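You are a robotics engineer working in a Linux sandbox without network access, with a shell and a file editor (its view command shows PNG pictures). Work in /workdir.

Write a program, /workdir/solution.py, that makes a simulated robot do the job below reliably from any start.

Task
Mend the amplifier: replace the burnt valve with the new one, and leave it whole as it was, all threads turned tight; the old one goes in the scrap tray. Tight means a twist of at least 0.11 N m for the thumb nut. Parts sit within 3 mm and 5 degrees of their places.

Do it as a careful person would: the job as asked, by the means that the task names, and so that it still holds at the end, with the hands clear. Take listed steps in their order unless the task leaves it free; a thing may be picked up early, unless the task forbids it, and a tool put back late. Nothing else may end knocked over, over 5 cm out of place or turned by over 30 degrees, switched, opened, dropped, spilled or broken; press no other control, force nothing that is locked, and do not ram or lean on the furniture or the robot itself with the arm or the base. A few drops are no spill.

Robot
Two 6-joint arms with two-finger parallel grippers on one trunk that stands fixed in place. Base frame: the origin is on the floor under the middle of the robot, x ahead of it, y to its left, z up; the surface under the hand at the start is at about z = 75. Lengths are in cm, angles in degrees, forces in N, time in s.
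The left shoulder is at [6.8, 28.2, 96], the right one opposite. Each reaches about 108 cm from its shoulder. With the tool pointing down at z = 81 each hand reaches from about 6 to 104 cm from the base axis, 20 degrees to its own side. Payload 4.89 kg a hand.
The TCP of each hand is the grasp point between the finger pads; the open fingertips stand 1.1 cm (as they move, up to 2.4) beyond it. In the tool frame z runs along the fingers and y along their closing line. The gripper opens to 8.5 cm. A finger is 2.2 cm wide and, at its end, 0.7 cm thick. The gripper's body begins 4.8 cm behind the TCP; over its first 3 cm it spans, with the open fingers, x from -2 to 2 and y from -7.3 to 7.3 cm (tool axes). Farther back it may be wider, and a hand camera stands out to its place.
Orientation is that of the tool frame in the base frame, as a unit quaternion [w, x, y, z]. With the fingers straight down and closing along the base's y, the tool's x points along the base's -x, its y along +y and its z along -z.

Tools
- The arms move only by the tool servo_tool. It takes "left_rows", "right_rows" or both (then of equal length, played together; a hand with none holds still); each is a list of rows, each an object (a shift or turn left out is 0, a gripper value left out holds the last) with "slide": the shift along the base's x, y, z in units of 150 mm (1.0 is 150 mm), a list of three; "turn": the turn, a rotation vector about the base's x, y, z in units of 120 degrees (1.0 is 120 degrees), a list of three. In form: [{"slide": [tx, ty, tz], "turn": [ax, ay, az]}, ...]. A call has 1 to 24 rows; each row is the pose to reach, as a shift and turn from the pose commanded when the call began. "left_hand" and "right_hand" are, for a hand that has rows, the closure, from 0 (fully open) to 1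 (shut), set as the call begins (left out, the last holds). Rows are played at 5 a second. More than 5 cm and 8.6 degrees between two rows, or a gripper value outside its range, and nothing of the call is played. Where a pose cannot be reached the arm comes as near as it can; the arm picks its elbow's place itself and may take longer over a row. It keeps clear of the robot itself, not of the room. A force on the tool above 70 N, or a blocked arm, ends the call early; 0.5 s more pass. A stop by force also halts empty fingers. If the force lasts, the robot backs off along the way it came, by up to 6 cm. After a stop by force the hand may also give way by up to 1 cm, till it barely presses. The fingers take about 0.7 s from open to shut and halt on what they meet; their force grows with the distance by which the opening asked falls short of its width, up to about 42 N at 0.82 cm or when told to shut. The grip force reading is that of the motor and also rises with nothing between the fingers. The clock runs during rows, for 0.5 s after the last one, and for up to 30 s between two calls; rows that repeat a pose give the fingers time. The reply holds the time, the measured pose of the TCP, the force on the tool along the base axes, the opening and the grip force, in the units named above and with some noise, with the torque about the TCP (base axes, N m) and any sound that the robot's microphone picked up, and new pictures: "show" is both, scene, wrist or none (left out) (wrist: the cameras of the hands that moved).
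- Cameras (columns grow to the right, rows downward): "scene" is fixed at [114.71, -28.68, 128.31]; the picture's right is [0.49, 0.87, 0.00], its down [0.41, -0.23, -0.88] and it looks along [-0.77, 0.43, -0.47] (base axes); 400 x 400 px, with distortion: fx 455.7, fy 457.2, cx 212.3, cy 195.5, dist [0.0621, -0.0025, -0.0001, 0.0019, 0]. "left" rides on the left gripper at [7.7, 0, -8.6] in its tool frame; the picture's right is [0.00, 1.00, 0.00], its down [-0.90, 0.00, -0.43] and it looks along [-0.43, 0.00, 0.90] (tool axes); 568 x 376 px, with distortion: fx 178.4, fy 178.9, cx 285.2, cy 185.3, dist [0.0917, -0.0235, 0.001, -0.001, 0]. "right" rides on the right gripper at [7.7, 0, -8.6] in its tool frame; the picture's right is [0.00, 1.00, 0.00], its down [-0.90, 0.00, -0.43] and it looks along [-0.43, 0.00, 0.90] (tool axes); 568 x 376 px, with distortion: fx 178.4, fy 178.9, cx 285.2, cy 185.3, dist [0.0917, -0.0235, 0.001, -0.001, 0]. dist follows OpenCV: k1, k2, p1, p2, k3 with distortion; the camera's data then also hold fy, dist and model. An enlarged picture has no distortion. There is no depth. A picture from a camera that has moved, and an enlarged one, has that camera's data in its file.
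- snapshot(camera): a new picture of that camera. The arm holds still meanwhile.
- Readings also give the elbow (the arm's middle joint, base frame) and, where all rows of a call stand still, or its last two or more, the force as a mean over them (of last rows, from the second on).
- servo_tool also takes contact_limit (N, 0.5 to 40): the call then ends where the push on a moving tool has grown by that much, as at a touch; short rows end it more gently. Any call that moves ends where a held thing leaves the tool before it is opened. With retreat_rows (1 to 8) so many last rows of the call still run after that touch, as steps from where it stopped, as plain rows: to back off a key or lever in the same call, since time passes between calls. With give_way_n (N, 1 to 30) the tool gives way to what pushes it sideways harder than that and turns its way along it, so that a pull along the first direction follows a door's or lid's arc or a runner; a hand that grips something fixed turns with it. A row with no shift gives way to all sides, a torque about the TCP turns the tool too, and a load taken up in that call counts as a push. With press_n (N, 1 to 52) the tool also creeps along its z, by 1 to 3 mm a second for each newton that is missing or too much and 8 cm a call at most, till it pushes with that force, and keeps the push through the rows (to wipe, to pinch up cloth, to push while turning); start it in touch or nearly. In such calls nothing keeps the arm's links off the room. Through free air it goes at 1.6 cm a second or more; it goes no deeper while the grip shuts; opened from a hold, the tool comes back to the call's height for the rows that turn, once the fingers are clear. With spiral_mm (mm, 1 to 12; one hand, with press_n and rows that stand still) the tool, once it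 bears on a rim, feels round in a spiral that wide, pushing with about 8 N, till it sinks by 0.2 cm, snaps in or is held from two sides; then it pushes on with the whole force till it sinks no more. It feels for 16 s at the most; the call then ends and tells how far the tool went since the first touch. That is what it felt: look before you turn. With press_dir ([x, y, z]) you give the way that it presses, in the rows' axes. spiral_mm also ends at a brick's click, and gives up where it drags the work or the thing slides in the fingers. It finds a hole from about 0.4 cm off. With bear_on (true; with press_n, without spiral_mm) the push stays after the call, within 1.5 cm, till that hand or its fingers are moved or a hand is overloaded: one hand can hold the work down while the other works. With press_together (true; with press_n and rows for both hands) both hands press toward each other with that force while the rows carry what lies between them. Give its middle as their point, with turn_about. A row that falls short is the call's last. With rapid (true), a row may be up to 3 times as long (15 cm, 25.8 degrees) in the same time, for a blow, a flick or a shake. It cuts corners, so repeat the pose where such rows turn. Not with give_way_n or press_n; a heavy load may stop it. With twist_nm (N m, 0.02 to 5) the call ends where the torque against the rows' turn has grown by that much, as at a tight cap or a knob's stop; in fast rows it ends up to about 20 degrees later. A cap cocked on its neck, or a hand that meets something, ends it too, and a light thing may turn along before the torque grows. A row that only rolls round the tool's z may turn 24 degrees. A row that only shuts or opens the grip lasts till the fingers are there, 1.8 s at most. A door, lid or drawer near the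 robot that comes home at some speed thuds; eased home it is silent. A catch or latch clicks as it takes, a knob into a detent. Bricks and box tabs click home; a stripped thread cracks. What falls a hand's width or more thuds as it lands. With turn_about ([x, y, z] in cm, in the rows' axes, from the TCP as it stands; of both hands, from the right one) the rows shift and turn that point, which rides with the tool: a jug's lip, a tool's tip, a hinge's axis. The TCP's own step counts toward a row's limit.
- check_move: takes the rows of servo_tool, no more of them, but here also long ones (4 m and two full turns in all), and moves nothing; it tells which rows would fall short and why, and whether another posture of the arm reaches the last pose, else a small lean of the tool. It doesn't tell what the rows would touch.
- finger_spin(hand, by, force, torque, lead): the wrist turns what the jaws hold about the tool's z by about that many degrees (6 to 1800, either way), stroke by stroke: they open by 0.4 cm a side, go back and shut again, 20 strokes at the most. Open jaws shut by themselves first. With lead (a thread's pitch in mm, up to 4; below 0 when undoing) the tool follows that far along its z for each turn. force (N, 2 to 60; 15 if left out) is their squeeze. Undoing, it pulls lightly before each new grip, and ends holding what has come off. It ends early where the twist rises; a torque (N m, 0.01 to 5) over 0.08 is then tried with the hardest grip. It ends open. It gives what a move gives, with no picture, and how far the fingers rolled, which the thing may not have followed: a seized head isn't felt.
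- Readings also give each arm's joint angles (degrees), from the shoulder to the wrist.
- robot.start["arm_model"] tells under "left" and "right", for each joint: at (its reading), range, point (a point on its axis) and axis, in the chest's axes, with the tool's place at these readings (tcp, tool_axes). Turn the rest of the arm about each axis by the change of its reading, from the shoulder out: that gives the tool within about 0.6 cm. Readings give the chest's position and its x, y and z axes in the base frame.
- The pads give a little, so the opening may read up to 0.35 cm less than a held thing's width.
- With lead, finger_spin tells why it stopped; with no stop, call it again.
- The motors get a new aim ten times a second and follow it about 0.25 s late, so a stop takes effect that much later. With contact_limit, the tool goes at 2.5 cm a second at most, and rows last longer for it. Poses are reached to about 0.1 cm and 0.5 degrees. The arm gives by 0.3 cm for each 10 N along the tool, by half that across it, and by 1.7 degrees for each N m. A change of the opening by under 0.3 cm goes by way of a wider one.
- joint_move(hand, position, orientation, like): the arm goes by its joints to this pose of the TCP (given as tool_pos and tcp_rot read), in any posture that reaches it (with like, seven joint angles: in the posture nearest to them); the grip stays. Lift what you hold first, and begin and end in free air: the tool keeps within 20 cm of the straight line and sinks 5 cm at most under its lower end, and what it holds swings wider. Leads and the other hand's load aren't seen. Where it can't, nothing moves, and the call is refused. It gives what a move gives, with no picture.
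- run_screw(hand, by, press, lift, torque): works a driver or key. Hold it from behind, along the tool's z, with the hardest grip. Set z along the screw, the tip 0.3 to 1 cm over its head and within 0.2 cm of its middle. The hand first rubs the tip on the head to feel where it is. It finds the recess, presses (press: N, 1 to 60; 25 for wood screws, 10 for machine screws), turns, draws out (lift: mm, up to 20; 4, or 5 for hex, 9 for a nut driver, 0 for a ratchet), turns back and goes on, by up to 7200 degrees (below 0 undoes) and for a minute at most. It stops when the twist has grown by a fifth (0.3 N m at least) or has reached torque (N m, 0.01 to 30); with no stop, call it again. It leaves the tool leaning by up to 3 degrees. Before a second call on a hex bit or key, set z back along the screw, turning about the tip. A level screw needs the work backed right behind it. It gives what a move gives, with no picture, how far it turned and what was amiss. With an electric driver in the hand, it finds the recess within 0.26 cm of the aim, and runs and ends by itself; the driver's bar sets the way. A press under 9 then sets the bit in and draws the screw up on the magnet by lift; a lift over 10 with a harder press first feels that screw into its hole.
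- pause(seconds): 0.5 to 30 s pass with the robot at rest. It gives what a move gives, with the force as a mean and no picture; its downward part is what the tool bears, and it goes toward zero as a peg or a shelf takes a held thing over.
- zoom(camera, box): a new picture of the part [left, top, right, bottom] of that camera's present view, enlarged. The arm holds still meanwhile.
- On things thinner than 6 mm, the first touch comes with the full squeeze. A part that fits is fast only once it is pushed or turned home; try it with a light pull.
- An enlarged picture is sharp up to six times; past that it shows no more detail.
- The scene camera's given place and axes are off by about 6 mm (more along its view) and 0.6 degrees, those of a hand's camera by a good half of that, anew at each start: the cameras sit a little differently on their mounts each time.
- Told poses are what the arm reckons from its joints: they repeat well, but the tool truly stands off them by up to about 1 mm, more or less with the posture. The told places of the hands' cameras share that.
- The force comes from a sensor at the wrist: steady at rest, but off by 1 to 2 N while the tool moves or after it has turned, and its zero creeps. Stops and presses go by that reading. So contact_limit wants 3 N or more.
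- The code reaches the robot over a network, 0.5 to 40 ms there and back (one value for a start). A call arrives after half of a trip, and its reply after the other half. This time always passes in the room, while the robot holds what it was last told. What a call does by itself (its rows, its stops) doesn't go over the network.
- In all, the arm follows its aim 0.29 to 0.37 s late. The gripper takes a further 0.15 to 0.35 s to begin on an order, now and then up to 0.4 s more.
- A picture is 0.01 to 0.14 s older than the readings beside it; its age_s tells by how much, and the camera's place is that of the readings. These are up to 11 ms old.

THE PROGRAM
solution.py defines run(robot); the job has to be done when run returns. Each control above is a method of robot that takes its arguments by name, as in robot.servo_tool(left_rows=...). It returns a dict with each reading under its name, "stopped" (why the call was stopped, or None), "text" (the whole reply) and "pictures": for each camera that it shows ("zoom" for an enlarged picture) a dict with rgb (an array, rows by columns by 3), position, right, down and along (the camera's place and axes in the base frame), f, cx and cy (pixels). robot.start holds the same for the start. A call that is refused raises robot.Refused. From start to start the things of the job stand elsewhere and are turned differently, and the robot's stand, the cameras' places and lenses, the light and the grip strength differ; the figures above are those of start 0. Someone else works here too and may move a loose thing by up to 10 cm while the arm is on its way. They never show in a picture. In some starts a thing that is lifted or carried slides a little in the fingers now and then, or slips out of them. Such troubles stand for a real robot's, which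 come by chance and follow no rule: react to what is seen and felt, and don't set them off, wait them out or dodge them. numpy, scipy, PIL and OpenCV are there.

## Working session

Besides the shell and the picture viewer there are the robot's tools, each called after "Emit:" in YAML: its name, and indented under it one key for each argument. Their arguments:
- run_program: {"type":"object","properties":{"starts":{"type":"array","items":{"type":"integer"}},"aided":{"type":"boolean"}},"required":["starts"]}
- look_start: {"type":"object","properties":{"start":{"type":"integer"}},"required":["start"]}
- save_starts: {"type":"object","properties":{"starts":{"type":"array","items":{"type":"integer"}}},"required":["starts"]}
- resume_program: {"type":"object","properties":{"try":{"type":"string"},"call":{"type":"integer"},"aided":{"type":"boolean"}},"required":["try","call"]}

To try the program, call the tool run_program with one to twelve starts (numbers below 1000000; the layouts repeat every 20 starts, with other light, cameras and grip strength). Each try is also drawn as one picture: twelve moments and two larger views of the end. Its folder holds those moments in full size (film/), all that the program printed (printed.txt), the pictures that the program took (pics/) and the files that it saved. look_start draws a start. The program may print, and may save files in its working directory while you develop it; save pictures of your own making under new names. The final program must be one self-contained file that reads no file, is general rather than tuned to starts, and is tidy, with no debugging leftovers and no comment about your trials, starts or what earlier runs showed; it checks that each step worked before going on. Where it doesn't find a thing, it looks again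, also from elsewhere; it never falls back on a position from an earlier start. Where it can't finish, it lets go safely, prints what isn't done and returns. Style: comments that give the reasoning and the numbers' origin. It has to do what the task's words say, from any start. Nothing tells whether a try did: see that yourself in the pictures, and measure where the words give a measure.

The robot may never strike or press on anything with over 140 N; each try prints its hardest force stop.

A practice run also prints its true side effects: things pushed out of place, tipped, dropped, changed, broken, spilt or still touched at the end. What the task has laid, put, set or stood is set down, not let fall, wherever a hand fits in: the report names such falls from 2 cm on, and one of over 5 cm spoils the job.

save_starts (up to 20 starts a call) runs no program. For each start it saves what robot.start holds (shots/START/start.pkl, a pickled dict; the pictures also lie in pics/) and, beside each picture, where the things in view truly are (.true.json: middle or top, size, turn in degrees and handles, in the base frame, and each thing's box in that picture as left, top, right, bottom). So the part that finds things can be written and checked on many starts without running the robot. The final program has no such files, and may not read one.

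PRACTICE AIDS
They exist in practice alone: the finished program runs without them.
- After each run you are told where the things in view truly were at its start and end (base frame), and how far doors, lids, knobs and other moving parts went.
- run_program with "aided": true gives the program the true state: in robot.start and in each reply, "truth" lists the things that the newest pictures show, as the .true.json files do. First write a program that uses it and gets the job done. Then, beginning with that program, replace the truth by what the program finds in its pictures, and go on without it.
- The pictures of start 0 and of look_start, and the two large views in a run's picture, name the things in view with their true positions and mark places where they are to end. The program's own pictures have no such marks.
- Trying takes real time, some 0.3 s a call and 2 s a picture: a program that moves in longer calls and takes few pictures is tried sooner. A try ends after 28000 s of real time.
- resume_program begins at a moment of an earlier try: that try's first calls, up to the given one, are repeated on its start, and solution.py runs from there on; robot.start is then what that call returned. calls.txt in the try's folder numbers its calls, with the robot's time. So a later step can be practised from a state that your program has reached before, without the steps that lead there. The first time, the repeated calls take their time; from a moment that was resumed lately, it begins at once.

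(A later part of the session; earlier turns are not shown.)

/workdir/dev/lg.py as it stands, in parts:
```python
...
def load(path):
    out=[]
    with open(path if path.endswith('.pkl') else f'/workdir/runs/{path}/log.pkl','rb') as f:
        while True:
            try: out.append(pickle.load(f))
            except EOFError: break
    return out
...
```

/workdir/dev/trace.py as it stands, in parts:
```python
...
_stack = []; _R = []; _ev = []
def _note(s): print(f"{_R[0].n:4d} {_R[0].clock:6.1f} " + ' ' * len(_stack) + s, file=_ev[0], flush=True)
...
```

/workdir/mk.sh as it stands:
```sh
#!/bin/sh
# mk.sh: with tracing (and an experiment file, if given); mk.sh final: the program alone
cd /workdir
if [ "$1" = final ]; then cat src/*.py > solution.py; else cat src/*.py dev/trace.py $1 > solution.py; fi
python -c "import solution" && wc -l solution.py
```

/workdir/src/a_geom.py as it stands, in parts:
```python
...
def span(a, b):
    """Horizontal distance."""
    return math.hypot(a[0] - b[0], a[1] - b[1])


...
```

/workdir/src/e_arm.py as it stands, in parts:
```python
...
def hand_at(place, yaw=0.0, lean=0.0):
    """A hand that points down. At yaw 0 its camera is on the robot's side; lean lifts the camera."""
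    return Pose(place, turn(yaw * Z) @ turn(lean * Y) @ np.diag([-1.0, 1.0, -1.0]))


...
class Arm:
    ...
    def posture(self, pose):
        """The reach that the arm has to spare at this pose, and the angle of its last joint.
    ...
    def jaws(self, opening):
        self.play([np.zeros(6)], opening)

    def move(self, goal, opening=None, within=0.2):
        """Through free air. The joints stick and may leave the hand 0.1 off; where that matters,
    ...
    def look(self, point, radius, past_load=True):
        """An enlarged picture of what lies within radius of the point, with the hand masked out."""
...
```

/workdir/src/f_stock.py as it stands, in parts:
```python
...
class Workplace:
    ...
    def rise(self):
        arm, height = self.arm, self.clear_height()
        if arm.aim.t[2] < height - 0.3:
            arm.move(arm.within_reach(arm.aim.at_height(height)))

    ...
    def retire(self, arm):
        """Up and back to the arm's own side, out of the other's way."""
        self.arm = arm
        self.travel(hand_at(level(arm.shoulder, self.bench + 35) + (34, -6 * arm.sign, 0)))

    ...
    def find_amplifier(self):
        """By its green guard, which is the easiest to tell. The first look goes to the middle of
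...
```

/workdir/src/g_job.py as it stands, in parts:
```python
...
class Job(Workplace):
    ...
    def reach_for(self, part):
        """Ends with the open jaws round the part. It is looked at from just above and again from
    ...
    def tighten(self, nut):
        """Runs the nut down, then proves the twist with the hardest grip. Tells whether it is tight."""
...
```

```bash
cd /workdir; cat > dev/tq.py <<'EOF'
# torque readings through the tightening calls
import pickle,sys,glob
def log(f):
    with open(f,'rb') as h:
        while True:
            try: yield pickle.load(h)
            except EOFError: return
for d in sys.argv[1:]:
    out=[]
    for n,(name,st,kw,r) in enumerate(log(f'/workdir/runs/{d}/log.pkl')):
        if 'tighten' in st and name!='zoom':
            rows=kw.get('left_rows'); tag='spin' if name=='finger_spin' else ('roll%.0f'%(rows[-1]['turn'][2]*120) if abs(rows[-1]['turn'][2])>0.02 else 'jaw' if 'left_hand' in kw else 'mv')
            out.append(f"{tag}{'!' if r['stopped'] else ''}:{r['left_ft_torque'][2]:.2f}/{r['left_gripper_force']:.0f}")
    print(d,' '.join(out))
EOF
python dev/tq.py 029_start4{0,1,2,3,4,5,6,7,8,9} 029_start5{0,1}
```

```text
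029_start40 roll79:0.05/0 roll79:0.16/0 mv:0.15/0 spin:0.00/0 roll75:0.06/0 roll75:0.15/0 spin!:0.09/0 roll50:0.15/0 jaw:0.13/40 roll-45!:-0.20/40 roll-10:0.12/40 jaw:0.01/0 roll78:0.04/0 roll78:0.12/0 spin:0.00/0 roll75:0.04/0 roll75:0.11/0 spin!:0.04/0 roll60:0.12/0 jaw:0.07/40 roll-45!:-0.20/40 roll-10:0.20/39 jaw:-0.01/0
029_start41 roll69:-0.03/0 roll69:-0.03/0 spin:-0.01/0 roll75:-0.02/0 roll75:-0.04/0 spin!:-0.02/0 roll59:-0.04/0 jaw:-0.06/40 roll-45!:-0.16/40 roll-10:0.21/40 jaw:-0.01/0 roll77:-0.01/0 roll77:-0.04/0 spin:-0.01/0 roll75:-0.01/0 roll75:-0.03/0 spin!:-0.02/0 roll60:-0.03/0 mv:-0.03/0 mv:-0.03/0 mv:-0.03/0 jaw:0.03/40 roll-45!:-0.20/40 roll-10:0.27/39 jaw:-0.01/0
029_start42 roll70:0.03/0 roll70:0.09/0 spin:0.01/0 roll75:0.05/0 roll75:0.09/0 mv:0.08/0 mv:0.08/0 mv:0.09/0 spin!:0.05/0 roll48:0.08/0 jaw:0.10/38 roll-45!:-0.21/38 roll-10:-0.04/38 jaw:0.00/0 roll79:0.01/0 roll79:0.06/0 mv:0.05/0 spin:-0.02/0 roll75:0.02/0 roll75:0.06/0 spin!:0.02/0 roll60:0.06/0 jaw:0.05/38 roll-45!:-0.18/38 roll-10:0.24/38 jaw:-0.01/0
029_start43 roll66:0.00/0 roll66:0.05/0 mv:0.06/0 mv:0.05/0 mv:0.05/0 spin:-0.02/0 roll75:0.01/0 roll75:0.02/0 spin!:0.01/0 roll67:0.04/0 jaw:0.07/32 roll-45!:-0.17/31 roll-10:0.20/32 jaw:0.00/0 roll74:0.01/0 roll74:0.05/0 mv:0.04/0 spin:-0.01/0 roll75:0.01/0 roll75:0.05/0 mv:0.06/0 spin!:0.02/0 roll61:0.06/0 jaw:0.08/32 roll-45!:-0.17/32 roll-10:0.22/32 jaw:0.00/0
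029_start44 roll72:0.00/0 roll72:-0.01/0 mv:-0.02/0 mv:-0.01/0 mv:-0.02/0 spin:-0.01/0 roll75:-0.01/0 roll75:-0.02/0 mv:-0.03/0 mv:-0.02/0 mv:-0.03/0 spin!:-0.03/0 roll45:-0.02/0 mv:-0.02/0 mv:-0.01/0 mv:-0.01/0 jaw:-0.15/44 roll-45!:-0.29/45 roll-10:0.14/45 jaw:0.00/0 roll78:0.01/0 roll78:0.00/0 mv:-0.01/0 mv:-0.02/0 mv:0.00/0 spin:0.01/0 roll75:0.00/0 roll75:-0.01/0 spin:0.01/0 roll75:0.01/0 roll75:-0.01/0 spin!:0.01/0 roll85:0.02/0 jaw:-0.04/45 roll-45!:-0.12/44 roll-10:0.35/45 jaw:-0.01/0
029_start45 roll79:-0.03/0 roll79:-0.09/0 spin:0.00/0 roll75:-0.04/0 roll75:-0.11/0 spin!:-0.04/0 roll69:-0.10/0 jaw:-0.10/29 roll-45!:-0.16/29 roll-10:0.23/29 jaw:0.02/0 roll79:-0.03/0 roll79:-0.08/0 mv:-0.09/0 mv:-0.08/0 mv:-0.08/0 spin:0.00/0 roll75:-0.02/0 roll75:-0.08/0 mv:-0.07/0 mv:-0.07/0 mv:-0.08/0 spin!:-0.04/0 roll58:-0.08/0 jaw:-0.06/28 roll-45!:-0.13/29 roll-10:0.21/29 jaw:0.01/0
029_start46 roll74:0.04/0 roll74:0.13/0 mv:0.14/0 mv:0.14/0 mv:0.14/0 spin:0.00/0 roll75:0.05/0 roll75:0.13/0 spin!:0.08/0 roll57:0.14/0 jaw:0.10/43 roll-45!:-0.15/43 roll-10:0.20/43 jaw:-0.04/0 roll75:0.04/0 roll75:0.11/0 mv:0.12/0 spin:-0.02/0 roll75:0.03/0 roll75:0.12/0 spin!:0.06/0 roll49:0.11/0 jaw:0.18/43 roll-45!:-0.21/42 roll-10:0.27/42 jaw:-0.02/0
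029_start47 roll73:-0.02/0 roll73:-0.06/0 mv:-0.05/0 spin:0.01/0 roll75:-0.02/0 roll75:-0.05/0 spin!:-0.03/0 roll51:-0.06/0 jaw:-0.04/34 roll-45!:-0.09/34 roll-10:0.07/33 jaw:0.01/0 roll74:-0.02/0 roll74:-0.07/0 mv:-0.07/0 mv:-0.06/0 mv:-0.05/0 spin:0.00/0 roll75:-0.03/0 roll75:-0.06/0 spin!:-0.02/0 roll51:-0.06/0 jaw:-0.04/34 roll-45!:-0.07/33 roll-10:0.08/34 jaw:0.01/0
029_start48 roll67:-0.02/0 roll67:-0.01/0 mv:0.01/0 mv:-0.01/0 mv:-0.02/0 spin:0.00/0 roll75:0.01/0 roll75:-0.02/0 mv:-0.02/0 spin!:-0.01/0 roll61:-0.01/0 jaw:-0.01/26 roll-45!:-0.16/26 roll-10:0.11/26 jaw:-0.01/0 roll75:0.00/0 roll75:0.00/0 spin:0.01/0 roll75:0.01/0 roll75:-0.01/0 spin!:0.00/0 roll50:0.00/0 mv:-0.02/0 jaw:0.00/26 roll-45!:-0.11/26 roll-10:0.05/26 jaw:0.01/0
029_start49 roll73:0.01/0 roll73:0.01/0 spin:-0.01/0 roll75:-0.02/0 roll75:-0.01/0 mv:-0.01/0 mv:0.00/0 mv:0.01/0 spin!:0.02/0 roll51:0.02/0 jaw:-0.01/29 roll-45!:-0.11/29 roll-10:0.06/29 jaw:-0.02/0 roll74:0.02/0 roll74:0.05/0 mv:0.04/0 spin:0.01/0 roll75:0.03/0 roll75:0.03/0 spin!:0.03/0 roll63:0.03/0 jaw:-0.01/29 roll-45!:-0.17/29 roll-10:0.20/29 jaw:-0.01/0
029_start50 roll72:-0.03/0 roll72:-0.04/0 mv:-0.04/0 mv:-0.05/0 mv:-0.04/0 spin:0.00/0 roll75:0.00/0 roll75:-0.04/0 mv:-0.05/0 spin!:-0.02/0 roll45:-0.07/0 jaw:0.01/39 roll-45!:-0.11/39 roll-10:0.03/39 jaw:0.01/0 roll73:-0.03/0 roll73:-0.05/0 spin:-0.02/0 roll75:-0.03/0 roll75:-0.06/0 spin!:-0.05/0 roll48:-0.05/0 mv:-0.06/0 mv:-0.06/0 jaw:-0.09/39 roll-45!:-0.19/39 roll-10:0.23/39 jaw:0.00/0
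029_start51 roll72:-0.04/0 roll72:-0.11/0 mv:-0.12/0 spin:-0.01/0 roll75:-0.05/0 roll75:-0.12/0 spin!:-0.07/0 roll52:-0.11/0 jaw:-0.08/30 roll-45!:-0.08/30 roll-10:0.08/30 jaw:0.01/0 roll74:-0.05/0 roll74:-0.13/0 mv:-0.12/0 spin:-0.01/0 roll75:-0.06/0 roll75:-0.13/0 mv:-0.12/0 spin!:-0.07/0 roll52:-0.12/0 jaw:-0.11/30 roll-45!:-0.09/30 roll-10:0.11/30 jaw:0.02/0
```

```bash
cd /workdir; cat > dev/tq2.py <<'EOF'
import pickle,sys,glob,numpy as np
from scipy.spatial.transform import Rotation as Ro
def log(f):
    with open(f,'rb') as h:
        while True:
            try: yield pickle.load(h)
            except EOFError: return
for d in sys.argv[1:]:
    print('==',d); first=True
    for n,(name,st,kw,r) in enumerate(log(f'/workdir/runs/{d}/log.pkl')):
        if 'tighten' in st and name!='zoom':
            w,x,y,z=r['left_tcp_rot']; R=Ro.from_quat([x,y,z,w]).as_matrix()
            rows=kw.get('left_rows'); tag='spin' if name=='finger_spin' else ('roll%.0f'%(rows[-1]['turn'][2]*120) if abs(rows[-1]['turn'][2])>0.02 else 'jaw' if 'left_hand' in kw else 'mv')
            if tag in('spin','jaw','roll-45','roll-10'):
                print(n,tag,'t %.1f'%r['clock'],'yaw %.1f'%np.degrees(np.arctan2(R[1,0],R[0,0])),r['left_tool_pos'],'F',r['left_wrist_force'],'T',r['left_ft_torque'],r['left_width'],(r['stopped'] or '')[:200])
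                if first and (tag=='roll-45' or tag=='spin' and r['stopped']): print(r['text']); first=tag!='roll-45'
EOF
python dev/tq2.py 029_start47 029_start40 029_start51 | cut -c1-330
```

```text
== 029_start47
389 spin t 1126.1 yaw 10.4 [65.9, 6.44, 90.61] F [0.5, 0.4, -0.6] T [-0.05, 0.07, 0.01] 3.23 
392 spin t 1192.5 yaw 109.8 [66.0, 6.4, 90.73] F [-0.9, 1.1, 0.9] T [-0.14, -0.08, -0.03] 3.23 the twist at the wrist rose to the torque asked for
clock: 1192.5
left_tool_pos: [66.0, 6.4, 90.73]
left_tcp_rot: [-0.004, 0.575, 0.818, 0.006]
left_wrist_force: [-0.9, 1.1, 0.9]
left_mean force: [-0.72, 1.13, 0.8]
left_ft_torque: [-0.14, -0.08, -0.03]
left_width: 3.23
left_gripper_force: 0.1
left_joint angles: [19.9, 33.0, 0.0, 82.1, 114.9, 90.8, -50.4]
left_elbow: [27.59, 33.51, 131.61]
right_tool_pos: [39.99, -35.96, 109.94]
right_tcp_rot: [0.0, 0.0, 1.0, 0.0]
right_wrist_force: [0.1, 0.7, 0.2]
right_mean force: [0.09, 0.55, 0.01]
right_ft_torque: [-0.12, 0.02, 0.0]
right_width: 8.51
right_gripper_force: 0.1
right_joint angles: [-12.8, -24.2, 0.0, 115.1, 91.0, 90.0, -12.8]
right_elbow: [-10.78, -37.51, 134.81]
chest position: [-0.01, -0.0, 95.99]
chest axes: [[1.0, 0.0, 0.0], [0.0, 1.0, 0.0], [0.0, 0.0, 1.0]]
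fingers rolled: 816.0
strokes: 7
stopped: the twist at the wrist rose to the torque asked for
394 jaw t 1196.8 yaw 160.3 [66.0, 6.43, 90.66] F [-0.4, 4.5, 2.2] T [-0.21, -0.03, -0.04] 2.18 
396 roll-45 t 1197.8 yaw 159.9 [66.01, 6.43, 90.66] F [0.0, 0.4, 0.1] T [0.0, -0.01, -0.09] 2.18 stopped in row 3 (left hand): the torque grew by the amount asked; the commanded pose is now the measured one
clock: 1197.8
left_tool_pos: [66.01, 6.43, 90.66]
left_tcp_rot: [0.001, 0.175, 0.985, 0.0]
left_wrist_force: [0.0, 0.4, 0.1]
left_ft_torque: [0.0, -0.01, -0.09]
left_width: 2.18
left_gripper_force: 33.6
left_joint angles: [19.6, 32.8, 0.0, 82.7, 115.6, 90.0, -0.6]
left_elbow: [27.5, 33.61, 131.7]
right_tool_pos: [40.0, -35.96, 109.94]
right_tcp_rot: [0.0, 0.0, 1.0, 0.0]
right_wrist_force: [0.4, 0.6, 0.0]
right_ft_torque: [-0.1, 0.06, 0.0]
right_width: 8.51
right_gripper_force: 0.0
right_joint angles: [-12.8, -24.2, 0.0, 115.1, 91.0, 90.0, -12.8]
right_elbow: [-10.78, -37.51, 134.81]
left joints allow a turn about the tool's z of: [170.0, -170.0]
chest position: [-0.01, -0.0, 95.99]
chest axes: [[1.0, 0.0, 0.0], [0.0, 1.0, 0.0], [0.0, 0.0, 1.0]]
stopped in row 3 (left hand): the torque grew by the amount asked; the commanded pose is now the measured one
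398 roll-10 t 1199.0 yaw 150.2 [66.0, 6.43, 90.65] F [0.4, -0.8, 0.2] T [0.23, 0.02, 0.07] 2.21 
400 jaw t 1200.2 yaw 150.2 [66.0, 6.43, 90.65] F [0.6, -0.6, 0.4] T [0.07, 0.08, 0.01] 3.58 
442 spin t 1337.0 yaw -1.8 [66.01, -10.55, 90.57] F [-0.3, -0.1, -0.2] T [0.01, -0.03, 0.0] 3.23 
445 spin t 1404.4 yaw 97.4 [65.96, -10.59, 90.73] F [-0.8, 0.6, 0.7] T [-0.05, -0.07, -0.02] 3.23 the twist at the wrist rose to the torque asked for
447 jaw t 1408.6 yaw 148.7 [65.98, -10.55, 90.65] F [-0.8, -0.2, 0.8] T [0.11, -0.2, -0.04] 2.18 
449 roll-45 t 1409.8 yaw 147.4 [65.98, -10.55, 90.65] F [0.6, 0.5, 0.8] T [-0.06, 0.09, -0.07] 2.18 stopped in row 3 (left hand): the torque grew by the amount asked; the commanded pose is now the measured one
451 roll-10 t 1411.0 yaw 137.5 [65.98, -10.55, 90.65] F [1.1, -0.8, 0.5] T [0.12, 0.09, 0.08] 2.21 
453 jaw t 1412.2 yaw 137.5 [65.98, -10.56, 90.65] F [0.6, -0.1, 0.0] T [0.01, 0.07, 0.01] 3.58 
== 029_start40
360 spin t 1155.2 yaw 23.0 [60.94, 21.49, 90.73] F [0.0, -0.2, 0.0] T [0.03, -0.02, 0.0] 3.28 
363 spin t 1223.9 yaw 122.8 [60.94, 21.49, 90.72] F [0.8, -1.4, 1.1] T [0.12, 0.17, 0.09] 3.36 the twist at the wrist rose to the torque asked for
clock: 1223.9
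left_tool_pos: [60.94, 21.49, 90.72]
left_tcp_rot: [0.0, 0.479, 0.878, -0.005]
left_wrist_force: [0.8, -1.4, 1.1]
left_mean force: [0.73, -1.39, 0.99]
left_ft_torque: [0.12, 0.17, 0.09]
left_width: 3.36
left_gripper_force: 0.0
left_joint angles: [7.1, 19.4, 0.0, 103.2, 122.4, 89.5, -50.1]
left_elbow: [19.9, 39.61, 136.11]
right_tool_pos: [39.97, -36.02, 110.02]
right_tcp_rot: [0.0, 0.0, 1.0, 0.0]
right_wrist_force: [-0.8, 0.3, -0.2]
right_mean force: [-0.57, -0.05, -0.05]
right_ft_torque: [-0.02, -0.09, -0.02]
right_width: 8.53
right_gripper_force: 0.0
right_joint angles: [-12.9, -24.2, 0.0, 115.0, 90.8, 90.0, -12.9]
right_elbow: [-10.8, -37.4, 134.8]
chest position: [0.01, -0.01, 96.01]
chest axes: [[1.0, 0.0, 0.0], [0.0, 1.0, 0.0], [0.0, 0.0, 1.0]]
fingers rolled: 813.0
strokes: 7
stopped: the twist at the wrist rose to the torque asked for
365 jaw t 1228.3 yaw 172.7 [60.94, 21.46, 90.65] F [1.3, -3.4, 1.8] T [0.51, 0.26, 0.13] 2.2 
367 roll-45 t 1229.5 yaw 171.9 [60.94, 21.46, 90.65] F [0.1, 0.1, 0.0] T [-0.01, 0.0, -0.2] 2.2 stopped in row 4 (left hand): the torque grew by the amount asked; the commanded pose is now the measured one
clock: 1229.5
left_tool_pos: [60.94, 21.46, 90.65]
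left_tcp_rot: [-0.001, 0.071, 0.997, -0.001]
left_wrist_force: [0.1, 0.1, 0.0]
left_ft_torque: [-0.01, 0.0, -0.2]
left_width: 2.2
left_gripper_force: 40.2
left_joint angles: [7.2, 19.5, 0.0, 103.3, 122.7, 89.9, -1.0]
left_elbow: [20.01, 39.5, 136.09]
right_tool_pos: [39.97, -36.02, 110.02]
right_tcp_rot: [0.0, 0.0, 1.0, 0.0]
right_wrist_force: [-0.6, 0.3, -0.5]
right_ft_torque: [0.0, -0.1, 0.01]
right_width: 8.53
right_gripper_force: 0.0
right_joint angles: [-12.9, -24.2, 0.0, 115.0, 90.8, 90.0, -12.9]
right_elbow: [-10.8, -37.4, 134.8]
left joints allow a turn about the tool's z of: [170.0, -170.0]
chest position: [0.01, -0.01, 96.01]
chest axes: [[1.0, 0.0, 0.0], [0.0, 1.0, 0.0], [0.0, 0.0, 1.0]]
stopped in row 4 (left hand): the torque grew by the amount asked; the commanded pose is now the measured one
369 roll-10 t 1230.8 yaw 162.5 [60.94, 21.46, 90.64] F [0.2, -0.8, -0.3] T [0.09, -0.05, 0.12] 2.2 
371 jaw t 1232.3 yaw 162.4 [60.94, 21.46, 90.64] F [0.0, 0.3, -0.5] T [-0.01, -0.03, 0.01] 3.56 
413 spin t 1373.7 yaw 7.5 [60.97, 4.49, 90.6] F [-0.2, 0.1, -0.1] T [-0.03, -0.04, 0.0] 3.28 
416 spin t 1442.7 yaw 97.5 [60.93, 4.45, 90.71] F [0.1, -0.9, 0.6] T [0.09, 0.08, 0.04] 3.36 the twist at the wrist rose to the torque asked for
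418 jaw t 1447.3 yaw 157.2 [60.97, 4.49, 90.6] F [1.1, -6.0, 1.7] T [0.52, 0.15, 0.07] 2.11 
420 roll-45 t 1448.4 yaw 156.5 [60.97, 4.49, 90.59] F [-0.2, 1.2, 0.4] T [-0.08, 0.03, -0.2] 2.11 stopped in row 3 (left hand): the torque grew by the amount asked; the commanded pose is now the measured one
422 roll-10 t 1449.8 yaw 147.3 [60.97, 4.48, 90.59] F [0.0, -0.4, -0.1] T [0.12, -0.18, 0.2] 2.11 
424 jaw t 1451.1 yaw 146.6 [60.97, 4.48, 90.59] F [0.3, 0.7, -0.3] T [-0.09, 0.03, -0.01] 3.56 
== 029_start51
453 spin t 1289.7 yaw 23.8 [76.02, 21.54, 90.62] F [-0.3, 0.5, 0.4] T [-0.06, -0.06, -0.01] 3.24 
456 spin t 1356.6 yaw 121.7 [76.01, 21.48, 90.71] F [2.3, 0.2, -0.1] T [-0.12, 0.31, -0.07] 3.27 the twist at the wrist rose to the torque asked for
clock: 1356.6
left_tool_pos: [76.01, 21.48, 90.71]
left_tcp_rot: [0.0, 0.487, 0.873, -0.007]
left_wrist_force: [2.3, 0.2, -0.1]
left_mean force: [2.44, 0.11, -0.03]
left_ft_torque: [-0.12, 0.31, -0.07]
left_width: 3.27
left_gripper_force: 0.1
left_joint angles: [5.5, 37.0, 0.0, 75.5, 112.2, 89.3, -52.9]
left_elbow: [31.4, 38.9, 129.99]
right_tool_pos: [40.04, -36.04, 110.02]
right_tcp_rot: [0.0, 0.0, 1.0, 0.0]
right_wrist_force: [-1.2, 1.0, -0.7]
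right_mean force: [-1.51, 0.84, -0.56]
right_ft_torque: [-0.13, -0.16, 0.02]
right_width: 8.53
right_gripper_force: 0.1
right_joint angles: [-12.8, -24.1, 0.0, 114.9, 90.9, 90.0, -12.9]
right_elbow: [-10.71, -37.5, 134.81]
chest position: [-0.01, 0.01, 95.99]
chest axes: [[1.0, 0.0, 0.0], [0.0, 1.0, 0.0], [0.0, 0.0, 1.0]]
fingers rolled: 817.0
strokes: 7
stopped: the twist at the wrist rose to the torque asked for
458 jaw t 1360.8 yaw 174.4 [76.0, 21.51, 90.59] F [3.2, -0.8, 0.8] T [0.05, 0.41, -0.08] 2.16 
460 roll-45 t 1361.9 yaw 174.0 [76.0, 21.51, 90.59] F [0.6, 0.5, -0.4] T [0.02, 0.08, -0.08] 2.16 stopped in row 3 (left hand): the torque grew by the amount asked; the commanded pose is now the measured one
clock: 1361.9
left_tool_pos: [76.0, 21.51, 90.59]
left_tcp_rot: [0.0, 0.052, 0.999, -0.002]
left_wrist_force: [0.6, 0.5, -0.4]
left_ft_torque: [0.02, 0.08, -0.08]
left_width: 2.16
left_gripper_force: 29.8
left_joint angles: [5.7, 36.9, 0.0, 75.9, 112.9, 89.8, -0.3]
left_elbow: [31.3, 38.8, 129.99]
right_tool_pos: [40.04, -36.04, 110.02]
right_tcp_rot: [0.0, 0.0, 1.0, 0.0]
right_wrist_force: [0.0, 0.3, -1.0]
right_ft_torque: [-0.03, 0.02, 0.01]
right_width: 8.53
right_gripper_force: 0.2
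right_joint angles: [-12.8, -24.1, 0.0, 114.9, 90.9, 90.0, -12.9]
right_elbow: [-10.71, -37.5, 134.81]
left joints allow a turn about the tool's z of: [170.0, -170.0]
chest position: [-0.01, 0.01, 95.99]
chest axes: [[1.0, 0.0, 0.0], [0.0, 1.0, 0.0], [0.0, 0.0, 1.0]]
stopped in row 3 (left hand): the torque grew by the amount asked; the commanded pose is now the measured one
462 roll-10 t 1363.1 yaw 164.3 [76.0, 21.51, 90.59] F [-0.6, -0.3, 0.9] T [0.26, -0.07, 0.08] 2.19 
464 jaw t 1364.4 yaw 164.3 [76.0, 21.51, 90.59] F [0.2, 0.0, 1.0] T [0.01, 0.04, 0.01] 3.51 
539 spin t 1578.8 yaw 11.3 [75.97, 4.5, 90.72] F [0.5, 0.3, 0.0] T [-0.06, 0.08, -0.01] 3.24 
543 spin t 1646.9 yaw 109.8 [76.0, 4.44, 90.82] F [2.3, 0.1, 0.3] T [-0.09, 0.33, -0.07] 3.27 the twist at the wrist rose to the torque asked for
545 jaw t 1651.3 yaw 161.2 [75.95, 4.49, 90.64] F [4.3, -0.3, 0.7] T [0.1, 0.42, -0.11] 2.16 
547 roll-45 t 1652.5 yaw 160.5 [75.95, 4.49, 90.64] F [-0.4, -0.4, 0.3] T [0.12, -0.11, -0.09] 2.16 stopped in row 4 (left hand): the torque grew by the amount asked; the commanded pose is now the measured one
549 roll-10 t 1653.8 yaw 150.9 [75.95, 4.5, 90.63] F [-0.5, -0.1, 0.5] T [-0.11, -0.04, 0.11] 2.19 
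551 jaw t 1655.2 yaw 150.9 [75.95, 4.5, 90.64] F [-0.3, 0.4, 0.0] T [-0.04, -0.04, 0.02] 3.59 
```

```bash
cd /workdir; cat > dev/x9.py <<'EOF'


# torque at rest against the nut's true angle, and what tighten() leaves
def experiment(robot):
    import os
    rng = np.random.default_rng(int(os.getcwd().split('start')[-1]))
    read = Arm.read
    def new_read(self, reply):
        read(self, reply); self.tz = reply[f'{self.side}_ft_torque'][2]; self.gf = reply[f'{self.side}_gripper_force']
    Arm.read = new_read
    job = Job(robot)
    job.retire(job.arms[1]); job.retire(job.arms[0]); job.find_amplifier()
    job.clutter = cKDTree(np.zeros((1, 3)))
    arm = job.arm
    def yaw(what):
        pose = arm.pose; arm.look(pose(2 * Z), 3); arm.pose = pose
        ts = [t for t in robot.truth if t['name'] == 'thumb nut']
        y = min(ts, key=lambda t: span(t['centre'], pose.t))['yaw'] if ts else None
        _note(f"YAW {what} nut {y} hand {pose.yaw:.1f} wrist {arm.posture(pose)[1]:.0f} T {arm.tz:.2f} w {arm.opening:.2f} g {arm.gf:.0f} {arm.stopped[:30]}")
    roll, spin = Arm.roll, Arm.spin
    def new_roll(self, degrees, *a, **o):
        roll(self, degrees, *a, **o)
        if _stack and _stack[-1].startswith('tighten'): yaw(f'roll{degrees}')
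    def new_spin(self, **o):
        spin(self, **o); yaw(f"spin{o['by']:.0f}")
    Arm.roll, Arm.spin = new_roll, new_spin
    nut = job.nuts[0]
    job.reach_for(nut); yaw('start')
    base = arm.aim
    for cycle in range(4):
        arm.spin(by=-rng.uniform(100, 220), force=60, lead=-0.8)
        job.tighten(nut); yaw('END')
    arm.spin(by=-40, force=60)
    hand = hand_at(job.amplifier.pose(nut.home.t) + sum(nut.hold) * Z)
    arm.move(hand_at(hand.t, 40 - arm.posture(hand)[1]), within=0.06); yaw('open')
    arm.jaws(0); yaw('shut')
    for k in range(40):
        arm.roll(-2.5); yaw('step')
    arm.jaws(3.5); yaw('open')
    job.rise()
EOF
./mk.sh dev/x9.py
```

```text
1626 solution.py
```

Emit:
run_program:
  starts: [40,47,48,51]
  aided: true

```text
start 40: the program ran to its end; ended at 373 s after 178 calls; force stops 0; side effects: none; picture: runs/030_start40/film.png
truly, at the start (base frame, cm): valve guard middle [61.0, 13.0, 87.2], turned -90.0 degrees; new valve middle [58.7, 28.5, 77.8], turned -166.0 degrees; power valve middle [61.0, 17.4, 83.1], turned -90.0 degrees; power valve middle [61.0, 8.6, 83.1], turned -90.0 degrees; screening can middle [61.0, 13.0, 82.7], turned -90.0 degrees; thumb nut middle [61.0, 21.5, 88.7], turned -90.0 degrees; thumb nut middle [61.0, 4.5, 88.7], turned -90.0 degrees; burnt valve middle [61.0, 13.0, 82.2], turned -90.0 degrees; scrap top [65.0, -7.0, 75.4], turned -90.0 degrees; valve holder middle [65.0, 30.0, 76.2], turned -90.0 degrees; drive middle [81.8, 44.0, 80.8], turned -90.0 degrees; marker middle [75.8, 34.9, 75.7], turned -86.0 degrees; charger switch middle [80.7, 28.6, 78.0], turned to -12.0 degrees (shut -12.0, open 12.0); drive middle [86.0, 44.0, 80.8], turned -90.0 degrees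; first spring contact middle [83.5, 28.0, 77.6], slid to -0.0 (shut 0.0, open 0.4); amplifier middle [64.0, 13.0, 81.9], turned -90.0 degrees
truly, at the end (base frame, cm): valve guard middle [61.0, 13.0, 87.2], turned -90.0 degrees; new valve middle [58.7, 28.5, 77.8], turned -166.0 degrees; power valve middle [61.0, 17.4, 83.1], turned -90.0 degrees; power valve middle [61.0, 8.6, 83.1], turned -90.0 degrees; screening can middle [61.0, 13.0, 82.7], turned -90.0 degrees; thumb nut middle [61.0, 21.5, 88.7], turned -127.0 degrees; thumb nut middle [61.0, 4.5, 88.7], turned -90.0 degrees; burnt valve middle [61.0, 13.0, 82.2], turned -90.0 degrees; scrap top [65.0, -7.0, 75.4], turned -90.0 degrees; amplifier middle [64.0, 13.0, 81.9], turned -90.0 degrees; valve holder middle [65.0, 30.0, 76.2], turned -90.0 degrees; charger switch middle [80.7, 28.6, 78.0], turned to -12.0 degrees (shut -12.0, open 12.0); marker middle [75.8, 34.9, 75.7], turned -86.0 degrees; battery middle [80.0, 15.0, 75.7], turned -104.0 degrees; battery middle [81.0, 18.3, 75.7], turned -82.0 degrees; second spring contact middle [83.5, 24.0, 77.6], slid to -0.0 (shut 0.0, open 0.4)
truly, parts that move: charger switch turns from -12 (shut) to 12 (open) degrees: -12 at the start, -12 to -12 on the way, -12 at the end; first spring contact slides from 0 (shut) to 4 (open) mm: -0 at the start, -0 to -0 on the way, -0 at the end; second spring contact slides from 0 (shut) to 4 (open) mm: -0 at the start, -0 to -0 on the way, -0 at the end

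start 47: the program ran to its end; ended at 348 s after 182 calls; force stops 0; side effects: none; picture: runs/030_start47/film.png
truly, at the start (base frame, cm): valve guard middle [66.0, -2.0, 87.2], turned -90.0 degrees; new valve middle [58.4, -7.2, 77.8], turned -124.0 degrees; power valve middle [66.0, 2.4, 83.1], turned -90.0 degrees; power valve middle [66.0, -6.4, 83.1], turned -90.0 degrees; screening can middle [66.0, -2.0, 82.7], turned -90.0 degrees; thumb nut middle [66.0, 6.5, 88.7], turned -90.0 degrees; thumb nut middle [66.0, -10.5, 88.7], turned -90.0 degrees; burnt valve middle [66.0, -2.0, 82.2], turned -90.0 degrees; scrap top [70.0, -22.0, 75.4], turned -90.0 degrees; valve holder middle [70.0, 15.0, 76.2], turned -90.0 degrees; amplifier middle [69.0, -2.0, 81.9], turned -90.0 degrees; scrap tray middle [70.0, -22.0, 76.4], turned -90.0 degrees
truly, at the end (base frame, cm): valve guard middle [66.0, -2.0, 87.2], turned -90.0 degrees; new valve middle [58.4, -7.2, 77.8], turned -124.0 degrees; power valve middle [66.0, 2.4, 83.1], turned -90.0 degrees; power valve middle [66.0, -6.4, 83.1], turned -90.0 degrees; screening can middle [66.0, -2.0, 82.7], turned -90.0 degrees; thumb nut middle [66.0, 6.5, 88.7], turned -118.0 degrees; thumb nut middle [66.0, -10.5, 88.7], turned -90.0 degrees; burnt valve middle [66.0, -2.0, 82.2], turned -90.0 degrees; scrap top [70.0, -22.0, 75.4], turned -90.0 degrees; amplifier middle [69.0, -2.0, 81.9], turned -90.0 degrees; valve holder middle [70.0, 15.0, 76.2], turned -90.0 degrees; charger switch middle [85.7, 13.6, 78.0], turned to -12.0 degrees (shut -12.0, open 12.0); marker middle [80.8, 19.8, 75.7], turned -86.0 degrees; battery middle [85.0, 0.0, 75.7], turned -104.0 degrees; battery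 middle [86.0, 3.3, 75.7], turned -82.0 degrees; second spring contact middle [88.5, 9.0, 77.6], slid to -0.0 (shut 0.0, open 0.4)
truly, parts that move: charger switch turns from -12 (shut) to 12 (open) degrees: -12 at the start, -12 to -12 on the way, -12 at the end; second spring contact slides from 0 (shut) to 4 (open) mm: -0 at the start, -0 to -0 on the way, -0 at the end; first spring contact slides from 0 (shut) to 4 (open) mm: -0 at the start, -0 to -0 on the way, -0 at the end

start 48: the program ran to its end; ended at 342 s after 176 calls; force stops 0; side effects: none; picture: runs/030_start48/film.png
truly, at the start (base frame, cm): valve guard middle [61.0, 3.0, 87.2], turned -90.0 degrees; new valve middle [58.4, 19.2, 77.8], turned -108.0 degrees; power valve middle [61.0, 7.4, 83.1], turned -90.0 degrees; power valve middle [61.0, -1.4, 83.1], turned -90.0 degrees; screening can middle [61.0, 3.0, 82.7], turned -90.0 degrees; thumb nut middle [61.0, 11.5, 88.7], turned -90.0 degrees; thumb nut middle [61.0, -5.5, 88.7], turned -90.0 degrees; burnt valve middle [61.0, 3.0, 82.2], turned -90.0 degrees; scrap top [65.0, -17.0, 75.4], turned -90.0 degrees; scrap tray middle [65.0, -17.0, 76.4], turned -90.0 degrees; amplifier middle [64.0, 3.0, 81.9], turned -90.0 degrees; guitar pick middle [76.9, -16.9, 75.1], turned -90.0 degrees; valve holder middle [65.0, 20.0, 76.2], turned -90.0 degrees; tin lid middle [80.0, -9.0, 77.8], turned -90.0 degrees; pick tin middle [80.0, -9.0, 76.5], turned -90.0 degrees; guitar pick middle [81.3, -21.5, 75.1], turned -40.0 degrees
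truly, at the end (base frame, cm): valve guard middle [61.0, 3.0, 87.2], turned -90.0 degrees; new valve middle [58.4, 19.2, 77.8], turned -108.0 degrees; power valve middle [61.0, 7.4, 83.1], turned -90.0 degrees; power valve middle [61.0, -1.4, 83.1], turned -90.0 degrees; screening can middle [61.0, 3.0, 82.7], turned -90.0 degrees; thumb nut middle [61.0, 11.5, 88.7], turned -116.0 degrees; thumb nut middle [61.0, -5.5, 88.7], turned -90.0 degrees; burnt valve middle [61.0, 3.0, 82.2], turned -90.0 degrees; scrap top [65.0, -17.0, 75.4], turned -90.0 degrees; amplifier middle [64.0, 3.0, 81.9], turned -90.0 degrees; valve holder middle [65.0, 20.0, 76.2], turned -90.0 degrees; charger switch middle [80.7, 18.6, 78.0], turned to -12.0 degrees (shut -12.0, open 12.0); marker middle [75.8, 24.8, 75.7], turned -86.0 degrees; battery middle [80.0, 5.0, 75.7], turned -104.0 degrees; battery middle [81.0, 8.3, 75.7], turned -82.0 degrees; second spring contact middle [83.5, 14.0, 77.6], slid to -0.0 (shut 0.0, open 0.4)
truly, parts that move: charger switch turns from -12 (shut) to 12 (open) degrees: -12 at the start, -12 to -12 on the way, -12 at the end; second spring contact slides from 0 (shut) to 4 (open) mm: -0 at the start, -0 to -0 on the way, -0 at the end; first spring contact slides from 0 (shut) to 4 (open) mm: -0 at the start, -0 to -0 on the way, -0 at the end

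start 51: the program ran to its end; ended at 326 s after 180 calls; force stops 0; side effects: none; picture: runs/030_start51/film.png
truly, at the start (base frame, cm): valve guard middle [76.0, 13.0, 87.2], turned -90.0 degrees; new valve middle [66.9, 21.4, 77.8], turned 157.0 degrees; power valve middle [76.0, 17.4, 83.1], turned -90.0 degrees; power valve middle [76.0, 8.6, 83.1], turned -90.0 degrees; screening can middle [76.0, 13.0, 82.7], turned -90.0 degrees; thumb nut middle [76.0, 21.5, 88.7], turned -90.0 degrees; thumb nut middle [76.0, 4.5, 88.7], turned -90.0 degrees; burnt valve middle [76.0, 13.0, 82.2], turned -90.0 degrees; scrap top [75.2, -5.0, 75.4], turned -19.0 degrees; valve holder middle [80.0, 30.0, 76.2], turned -90.0 degrees; marker middle [90.8, 34.9, 75.7], turned -86.0 degrees
truly, at the end (base frame, cm): valve guard middle [76.0, 13.0, 87.2], turned -90.0 degrees; new valve middle [66.9, 21.4, 77.8], turned 157.0 degrees; power valve middle [76.0, 17.4, 83.1], turned -90.0 degrees; power valve middle [76.0, 8.6, 83.1], turned -90.0 degrees; screening can middle [76.0, 13.0, 82.7], turned -90.0 degrees; thumb nut middle [76.0, 21.5, 88.7], turned -119.0 degrees; thumb nut middle [76.0, 4.5, 88.7], turned -90.0 degrees; burnt valve middle [76.0, 13.0, 82.2], turned -90.0 degrees; scrap top [75.2, -5.0, 75.4], turned -19.0 degrees; amplifier middle [79.0, 13.0, 81.9], turned -90.0 degrees; valve holder middle [80.0, 30.0, 76.2], turned -90.0 degrees; charger switch middle [95.7, 28.6, 78.0], turned to -12.0 degrees (shut -12.0, open 12.0); marker middle [90.8, 34.9, 75.7], turned -86.0 degrees; battery middle [95.0, 15.0, 75.7], turned -104.0 degrees; battery middle [96.0, 18.3, 75.7], turned -82.0 degrees; battery charger middle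 [99.2, 26.0, 76.5], turned -90.0 degrees
truly, parts that move: charger switch turns from -12 (shut) to 12 (open) degrees: -12 at the start, -12 to -12 on the way, -12 at the end; second spring contact slides from 0 (shut) to 4 (open) mm: -0 at the start, -0 to -0 on the way, -0 at the end; first spring contact slides from 0 (shut) to 4 (open) mm: -0 at the start, -0 to -0 on the way, -0 at the end
```

```bash
cd /workdir; for s in 40 47 48 51; do echo "== $s"; grep YAW runs/030_start$s/events.txt | grep -v " step " | sed -E 's/.*YAW //; s/ hand [-0-9.]*//; s/ g [0-9]*//; s/(the twist|stopped in).*/STOP/' | tr '\n' '|' | sed 's/END/\nEND/g'; echo; grep "YAW step" runs/030_start$s/events.txt | awk '{printf "%s/%s/%s ", $6,$12,$14}'; echo; done
```

```text
== 40
start nut -90.0 wrist -83 T 0.00 w 3.56 |spin-188 nut 97.0 wrist 105 T 0.25 w 3.28 |spin1800 nut -109.0 wrist 33 T 0.15 w 3.23 STOP|roll-45 nut -110.0 wrist -0 T -0.15 w 2.16 STOP|roll-10 nut -119.0 wrist -9 T 0.18 w 2.16 |
END nut -119.0 wrist -10 T -0.03 w 3.56 |spin-183 nut 60.0 wrist -6 T -0.02 w 3.23 |spin1800 nut -107.0 wrist 7 T -0.01 w 3.36 STOP|roll-45 nut -109.0 wrist -1 T -0.09 w 2.16 STOP|roll-10 nut -118.0 wrist -11 T 0.21 w 2.16 |
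END nut -118.0 wrist -11 T 0.01 w 3.56 |spin-213 nut 88.0 wrist 23 T 0.04 w 3.23 |spin1800 nut -107.0 wrist 35 T 0.06 w 3.36 STOP|roll-45 nut -108.0 wrist -1 T -0.08 w 2.16 STOP|roll-10 nut -117.0 wrist -10 T 0.21 w 2.16 |
END nut -117.0 wrist -10 T -0.02 w 3.56 |spin-107 nut -16.0 wrist 97 T 0.13 w 3.23 |spin1800 nut -118.0 wrist -95 T -0.10 w 3.23 STOP|roll-45 nut -118.0 wrist -5 T -0.16 w 2.11 STOP|roll-10 nut -121.0 wrist -13 T 0.26 w 2.16 |
END nut -121.0 wrist -14 T -0.03 w 3.56 |spin-40 nut -117.0 wrist -7 T -0.01 w 3.23 it turns too hard, or the stro|open nut -117.0 wrist 40 T 0.06 w 3.23 |shut nut -117.0 wrist 40 T 0.05 w 2.20 |open nut -127.0 wrist -60 T -0.10 w 3.49 |
-117.0/0.19/2.20 -117.0/0.17/2.20 -117.0/0.17/2.16 -117.0/0.09/2.16 -117.0/0.17/2.16 -117.0/0.19/2.11 -118.0/0.28/2.11 -119.0/0.32/2.16 -121.0/0.22/2.16 -122.0/0.35/2.16 -123.0/0.26/2.16 -123.0/0.25/2.20 -123.0/0.30/2.20 -123.0/0.21/2.20 -124.0/0.09/2.20 -124.0/0.09/2.20 -124.0/0.17/2.20 -124.0/0.13/2.16 -124.0/0.08/2.16 -124.0/0.18/2.11 -124.0/0.17/2.11 -124.0/0.23/2.16 -125.0/0.31/2.16 -125.0/0.26/2.16 -125.0/0.28/2.20 -125.0/0.18/2.20 -125.0/0.25/2.20 -126.0/0.21/2.20 -126.0/0.03/2.20 -126.0/0.03/2.16 -126.0/-0.03/2.16 -126.0/0.04/2.16 -126.0/0.14/2.11 -126.0/0.22/2.11 -126.0/0.23/2.16 -127.0/0.18/2.16 -127.0/0.18/2.16 -127.0/0.19/2.20 -127.0/0.19/2.20 -127.0/0.11/2.20 
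== 47
start nut -90.0 wrist -70 T -0.01 w 3.58 |spin-189 nut 99.0 wrist 119 T -0.11 w 3.26 |spin1800 nut -113.0 wrist 12 T -0.06 w 3.36 STOP|roll-45 nut -113.0 wrist -1 T -0.11 w 2.21 STOP|roll-10 nut -113.0 wrist -11 T -0.04 w 2.18 |
END nut -113.0 wrist -11 T 0.00 w 3.55 |spin-190 nut 83.0 wrist -0 T 0.02 w 3.36 |spin1800 nut -110.0 wrist -14 T 0.02 w 3.23 STOP|roll-45 nut -111.0 wrist -16 T -0.18 w 2.11 STOP|roll-10 nut -116.0 wrist -25 T 0.26 w 2.18 |
END nut -116.0 wrist -25 T 0.02 w 3.55 |spin-156 nut 34.0 wrist 130 T -0.07 w 3.23 |spin1800 nut -116.0 wrist -82 T 0.05 w 3.36 STOP|roll-45 nut -116.0 wrist -0 T -0.08 w 2.21 STOP|roll-10 nut -116.0 wrist -10 T 0.07 w 2.21 |
END nut -116.0 wrist -10 T 0.02 w 3.58 |spin-112 nut -22.0 wrist 74 T -0.05 w 3.36 |spin1800 nut -113.0 wrist -108 T 0.05 w 3.36 STOP|roll-45 nut -114.0 wrist -20 T -0.13 w 2.11 STOP|roll-10 nut -117.0 wrist -29 T 0.24 w 2.18 |
END nut -117.0 wrist -29 T 0.02 w 3.55 |spin-40 nut -110.0 wrist -16 T 0.04 w 3.36 it turns too hard, or the stro|open nut -110.0 wrist 40 T -0.01 w 3.36 |shut nut -110.0 wrist 40 T 0.03 w 2.18 |open nut -118.0 wrist -60 T 0.04 w 3.49 |
-112.0/0.16/2.18 -114.0/0.23/2.18 -114.0/0.18/2.18 -114.0/0.18/2.21 -115.0/0.10/2.21 -115.0/0.09/2.21 -115.0/0.07/2.21 -115.0/0.03/2.21 -115.0/0.07/2.18 -115.0/-0.05/2.18 -115.0/0.03/2.18 -115.0/0.10/2.11 -115.0/0.14/2.11 -115.0/0.25/2.18 -116.0/0.14/2.18 -116.0/0.19/2.21 -116.0/0.22/2.21 -116.0/0.16/2.21 -116.0/0.11/2.21 -116.0/0.09/2.21 -116.0/0.07/2.21 -116.0/0.07/2.18 -116.0/-0.03/2.18 -116.0/0.11/2.11 -116.0/0.19/2.11 -117.0/0.20/2.18 -117.0/0.25/2.18 -117.0/0.23/2.18 -117.0/0.25/2.21 -117.0/0.19/2.21 -118.0/0.16/2.21 -118.0/0.11/2.21 -118.0/0.14/2.21 -118.0/0.06/2.18 -118.0/0.08/2.18 -118.0/0.05/2.18 -118.0/0.12/2.11 -118.0/0.23/2.11 -118.0/0.31/2.18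 -118.0/0.26/2.18 
== 48
start nut -90.0 wrist -73 T -0.01 w 3.56 |spin-147 nut 56.0 wrist 73 T -0.03 w 3.40 |spin1800 nut -110.0 wrist 13 T -0.01 w 3.28 STOP|roll-45 nut -112.0 wrist -19 T -0.19 w 2.12 STOP|roll-10 nut -115.0 wrist -29 T 0.19 w 2.16 |
END nut -115.0 wrist -29 T 0.00 w 3.60 |spin-171 nut 49.0 wrist 141 T -0.03 w 3.37 |spin1800 nut -110.0 wrist 13 T -0.01 w 3.37 STOP|roll-45 nut -111.0 wrist -20 T -0.17 w 2.12 STOP|roll-10 nut -115.0 wrist -29 T 0.20 w 2.16 |
END nut -115.0 wrist -30 T -0.02 w 3.60 |spin-162 nut 39.0 wrist 131 T -0.01 w 3.37 |spin1800 nut -108.0 wrist -90 T 0.01 w 3.31 STOP|roll-45 nut -108.0 wrist -0 T -0.16 w 2.20 STOP|roll-10 nut -108.0 wrist -10 T 0.02 w 2.16 |
END nut -108.0 wrist -10 T -0.01 w 3.60 |spin-183 nut 80.0 wrist -7 T -0.02 w 3.37 |spin1800 nut -110.0 wrist -18 T 0.00 w 3.37 STOP|roll-45 nut -110.0 wrist -1 T -0.16 w 2.20 STOP|roll-10 nut -110.0 wrist -11 T 0.08 w 2.16 |
END nut -110.0 wrist -11 T -0.02 w 3.60 |spin-40 nut -65.0 wrist 28 T -0.01 w 3.37 |open nut -65.0 wrist 40 T -0.04 w 3.37 |shut nut -65.0 wrist 40 T -0.05 w 2.20 |open nut -116.0 wrist -60 T 0.00 w 3.47 |
-68.0/-0.02/2.20 -70.0/0.01/2.20 -72.0/-0.01/2.20 -75.0/-0.01/2.20 -78.0/0.01/2.20 -80.0/0.00/2.20 -82.0/0.02/2.20 -85.0/0.02/2.20 -87.0/0.01/2.20 -90.0/0.03/2.20 -92.0/0.01/2.20 -95.0/0.04/2.20 -97.0/0.01/2.20 -100.0/0.03/2.20 -102.0/0.07/2.20 -103.0/0.10/2.20 -103.0/0.02/2.20 -103.0/-0.02/2.16 -103.0/-0.04/2.16 -103.0/0.09/2.12 -105.0/0.04/2.12 -106.0/0.14/2.12 -108.0/0.18/2.12 -110.0/0.16/2.12 -112.0/0.17/2.16 -113.0/0.22/2.16 -115.0/0.22/2.16 -115.0/0.14/2.16 -115.0/0.15/2.20 -115.0/0.19/2.20 -115.0/0.10/2.20 -116.0/0.08/2.20 -116.0/0.09/2.20 -116.0/0.07/2.20 -116.0/0.02/2.16 -116.0/0.04/2.16 -116.0/0.05/2.12 -116.0/0.18/2.12 -116.0/0.17/2.16 -116.0/0.18/2.16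 
== 51
start nut -90.0 wrist -84 T 0.01 w 3.56 |spin-213 nut 123.0 wrist 129 T -0.20 w 3.32 |spin1800 nut -109.0 wrist 2 T -0.09 w 3.27 STOP|roll-45 nut -110.0 wrist -1 T -0.12 w 2.13 STOP|roll-10 nut -116.0 wrist -10 T 0.20 w 2.16 |
END nut -116.0 wrist -10 T 0.01 w 3.56 |spin-137 nut 15.0 wrist 126 T -0.14 w 3.35 |spin1800 nut -114.0 wrist -62 T 0.06 w 3.27 STOP|roll-45 nut -114.0 wrist -3 T -0.16 w 2.13 STOP|roll-10 nut -116.0 wrist -12 T 0.23 w 2.16 |
END nut -116.0 wrist -13 T 0.03 w 3.56 |spin-131 nut 6.0 wrist 118 T -0.11 w 3.35 |spin1800 nut -109.0 wrist -57 T 0.06 w 3.24 STOP|roll-45 nut -110.0 wrist -0 T -0.11 w 2.13 STOP|roll-10 nut -116.0 wrist -10 T 0.25 w 2.16 |
END nut -116.0 wrist -10 T 0.01 w 3.56 |spin-127 nut 5.0 wrist 116 T -0.12 w 3.35 |spin1800 nut -109.0 wrist -57 T 0.07 w 3.27 STOP|roll-45 nut -111.0 wrist -1 T -0.14 w 2.13 STOP|roll-10 nut -116.0 wrist -10 T 0.22 w 2.16 |
END nut -116.0 wrist -10 T 0.01 w 3.56 |spin-40 nut -107.0 wrist 3 T 0.01 w 3.24 it turns too hard, or the stro|open nut -107.0 wrist 40 T -0.06 w 3.24 |shut nut -107.0 wrist 40 T -0.06 w 2.16 |open nut -119.0 wrist -60 T 0.06 w 3.48 |
-107.0/-0.03/2.16 -107.0/0.04/2.13 -107.0/0.08/2.13 -109.0/0.08/2.13 -111.0/0.14/2.13 -113.0/0.19/2.16 -114.0/0.16/2.16 -115.0/0.25/2.16 -116.0/0.13/2.16 -116.0/0.15/2.19 -116.0/0.11/2.19 -116.0/0.16/2.19 -116.0/0.09/2.19 -116.0/0.08/2.19 -116.0/-0.03/2.16 -116.0/0.00/2.16 -116.0/0.01/2.16 -116.0/0.10/2.13 -117.0/0.15/2.13 -117.0/0.19/2.16 -117.0/0.26/2.16 -117.0/0.12/2.16 -117.0/0.21/2.19 -118.0/0.19/2.19 -118.0/0.14/2.19 -118.0/0.16/2.19 -118.0/0.11/2.19 -118.0/0.05/2.16 -118.0/-0.01/2.16 -118.0/0.06/2.13 -118.0/0.10/2.13 -118.0/0.24/2.16 -118.0/0.24/2.16 -118.0/0.21/2.16 -119.0/0.23/2.19 -119.0/0.24/2.19 -119.0/0.20/2.19 -119.0/0.16/2.19 -119.0/0.15/2.19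 -119.0/0.11/2.16 
```

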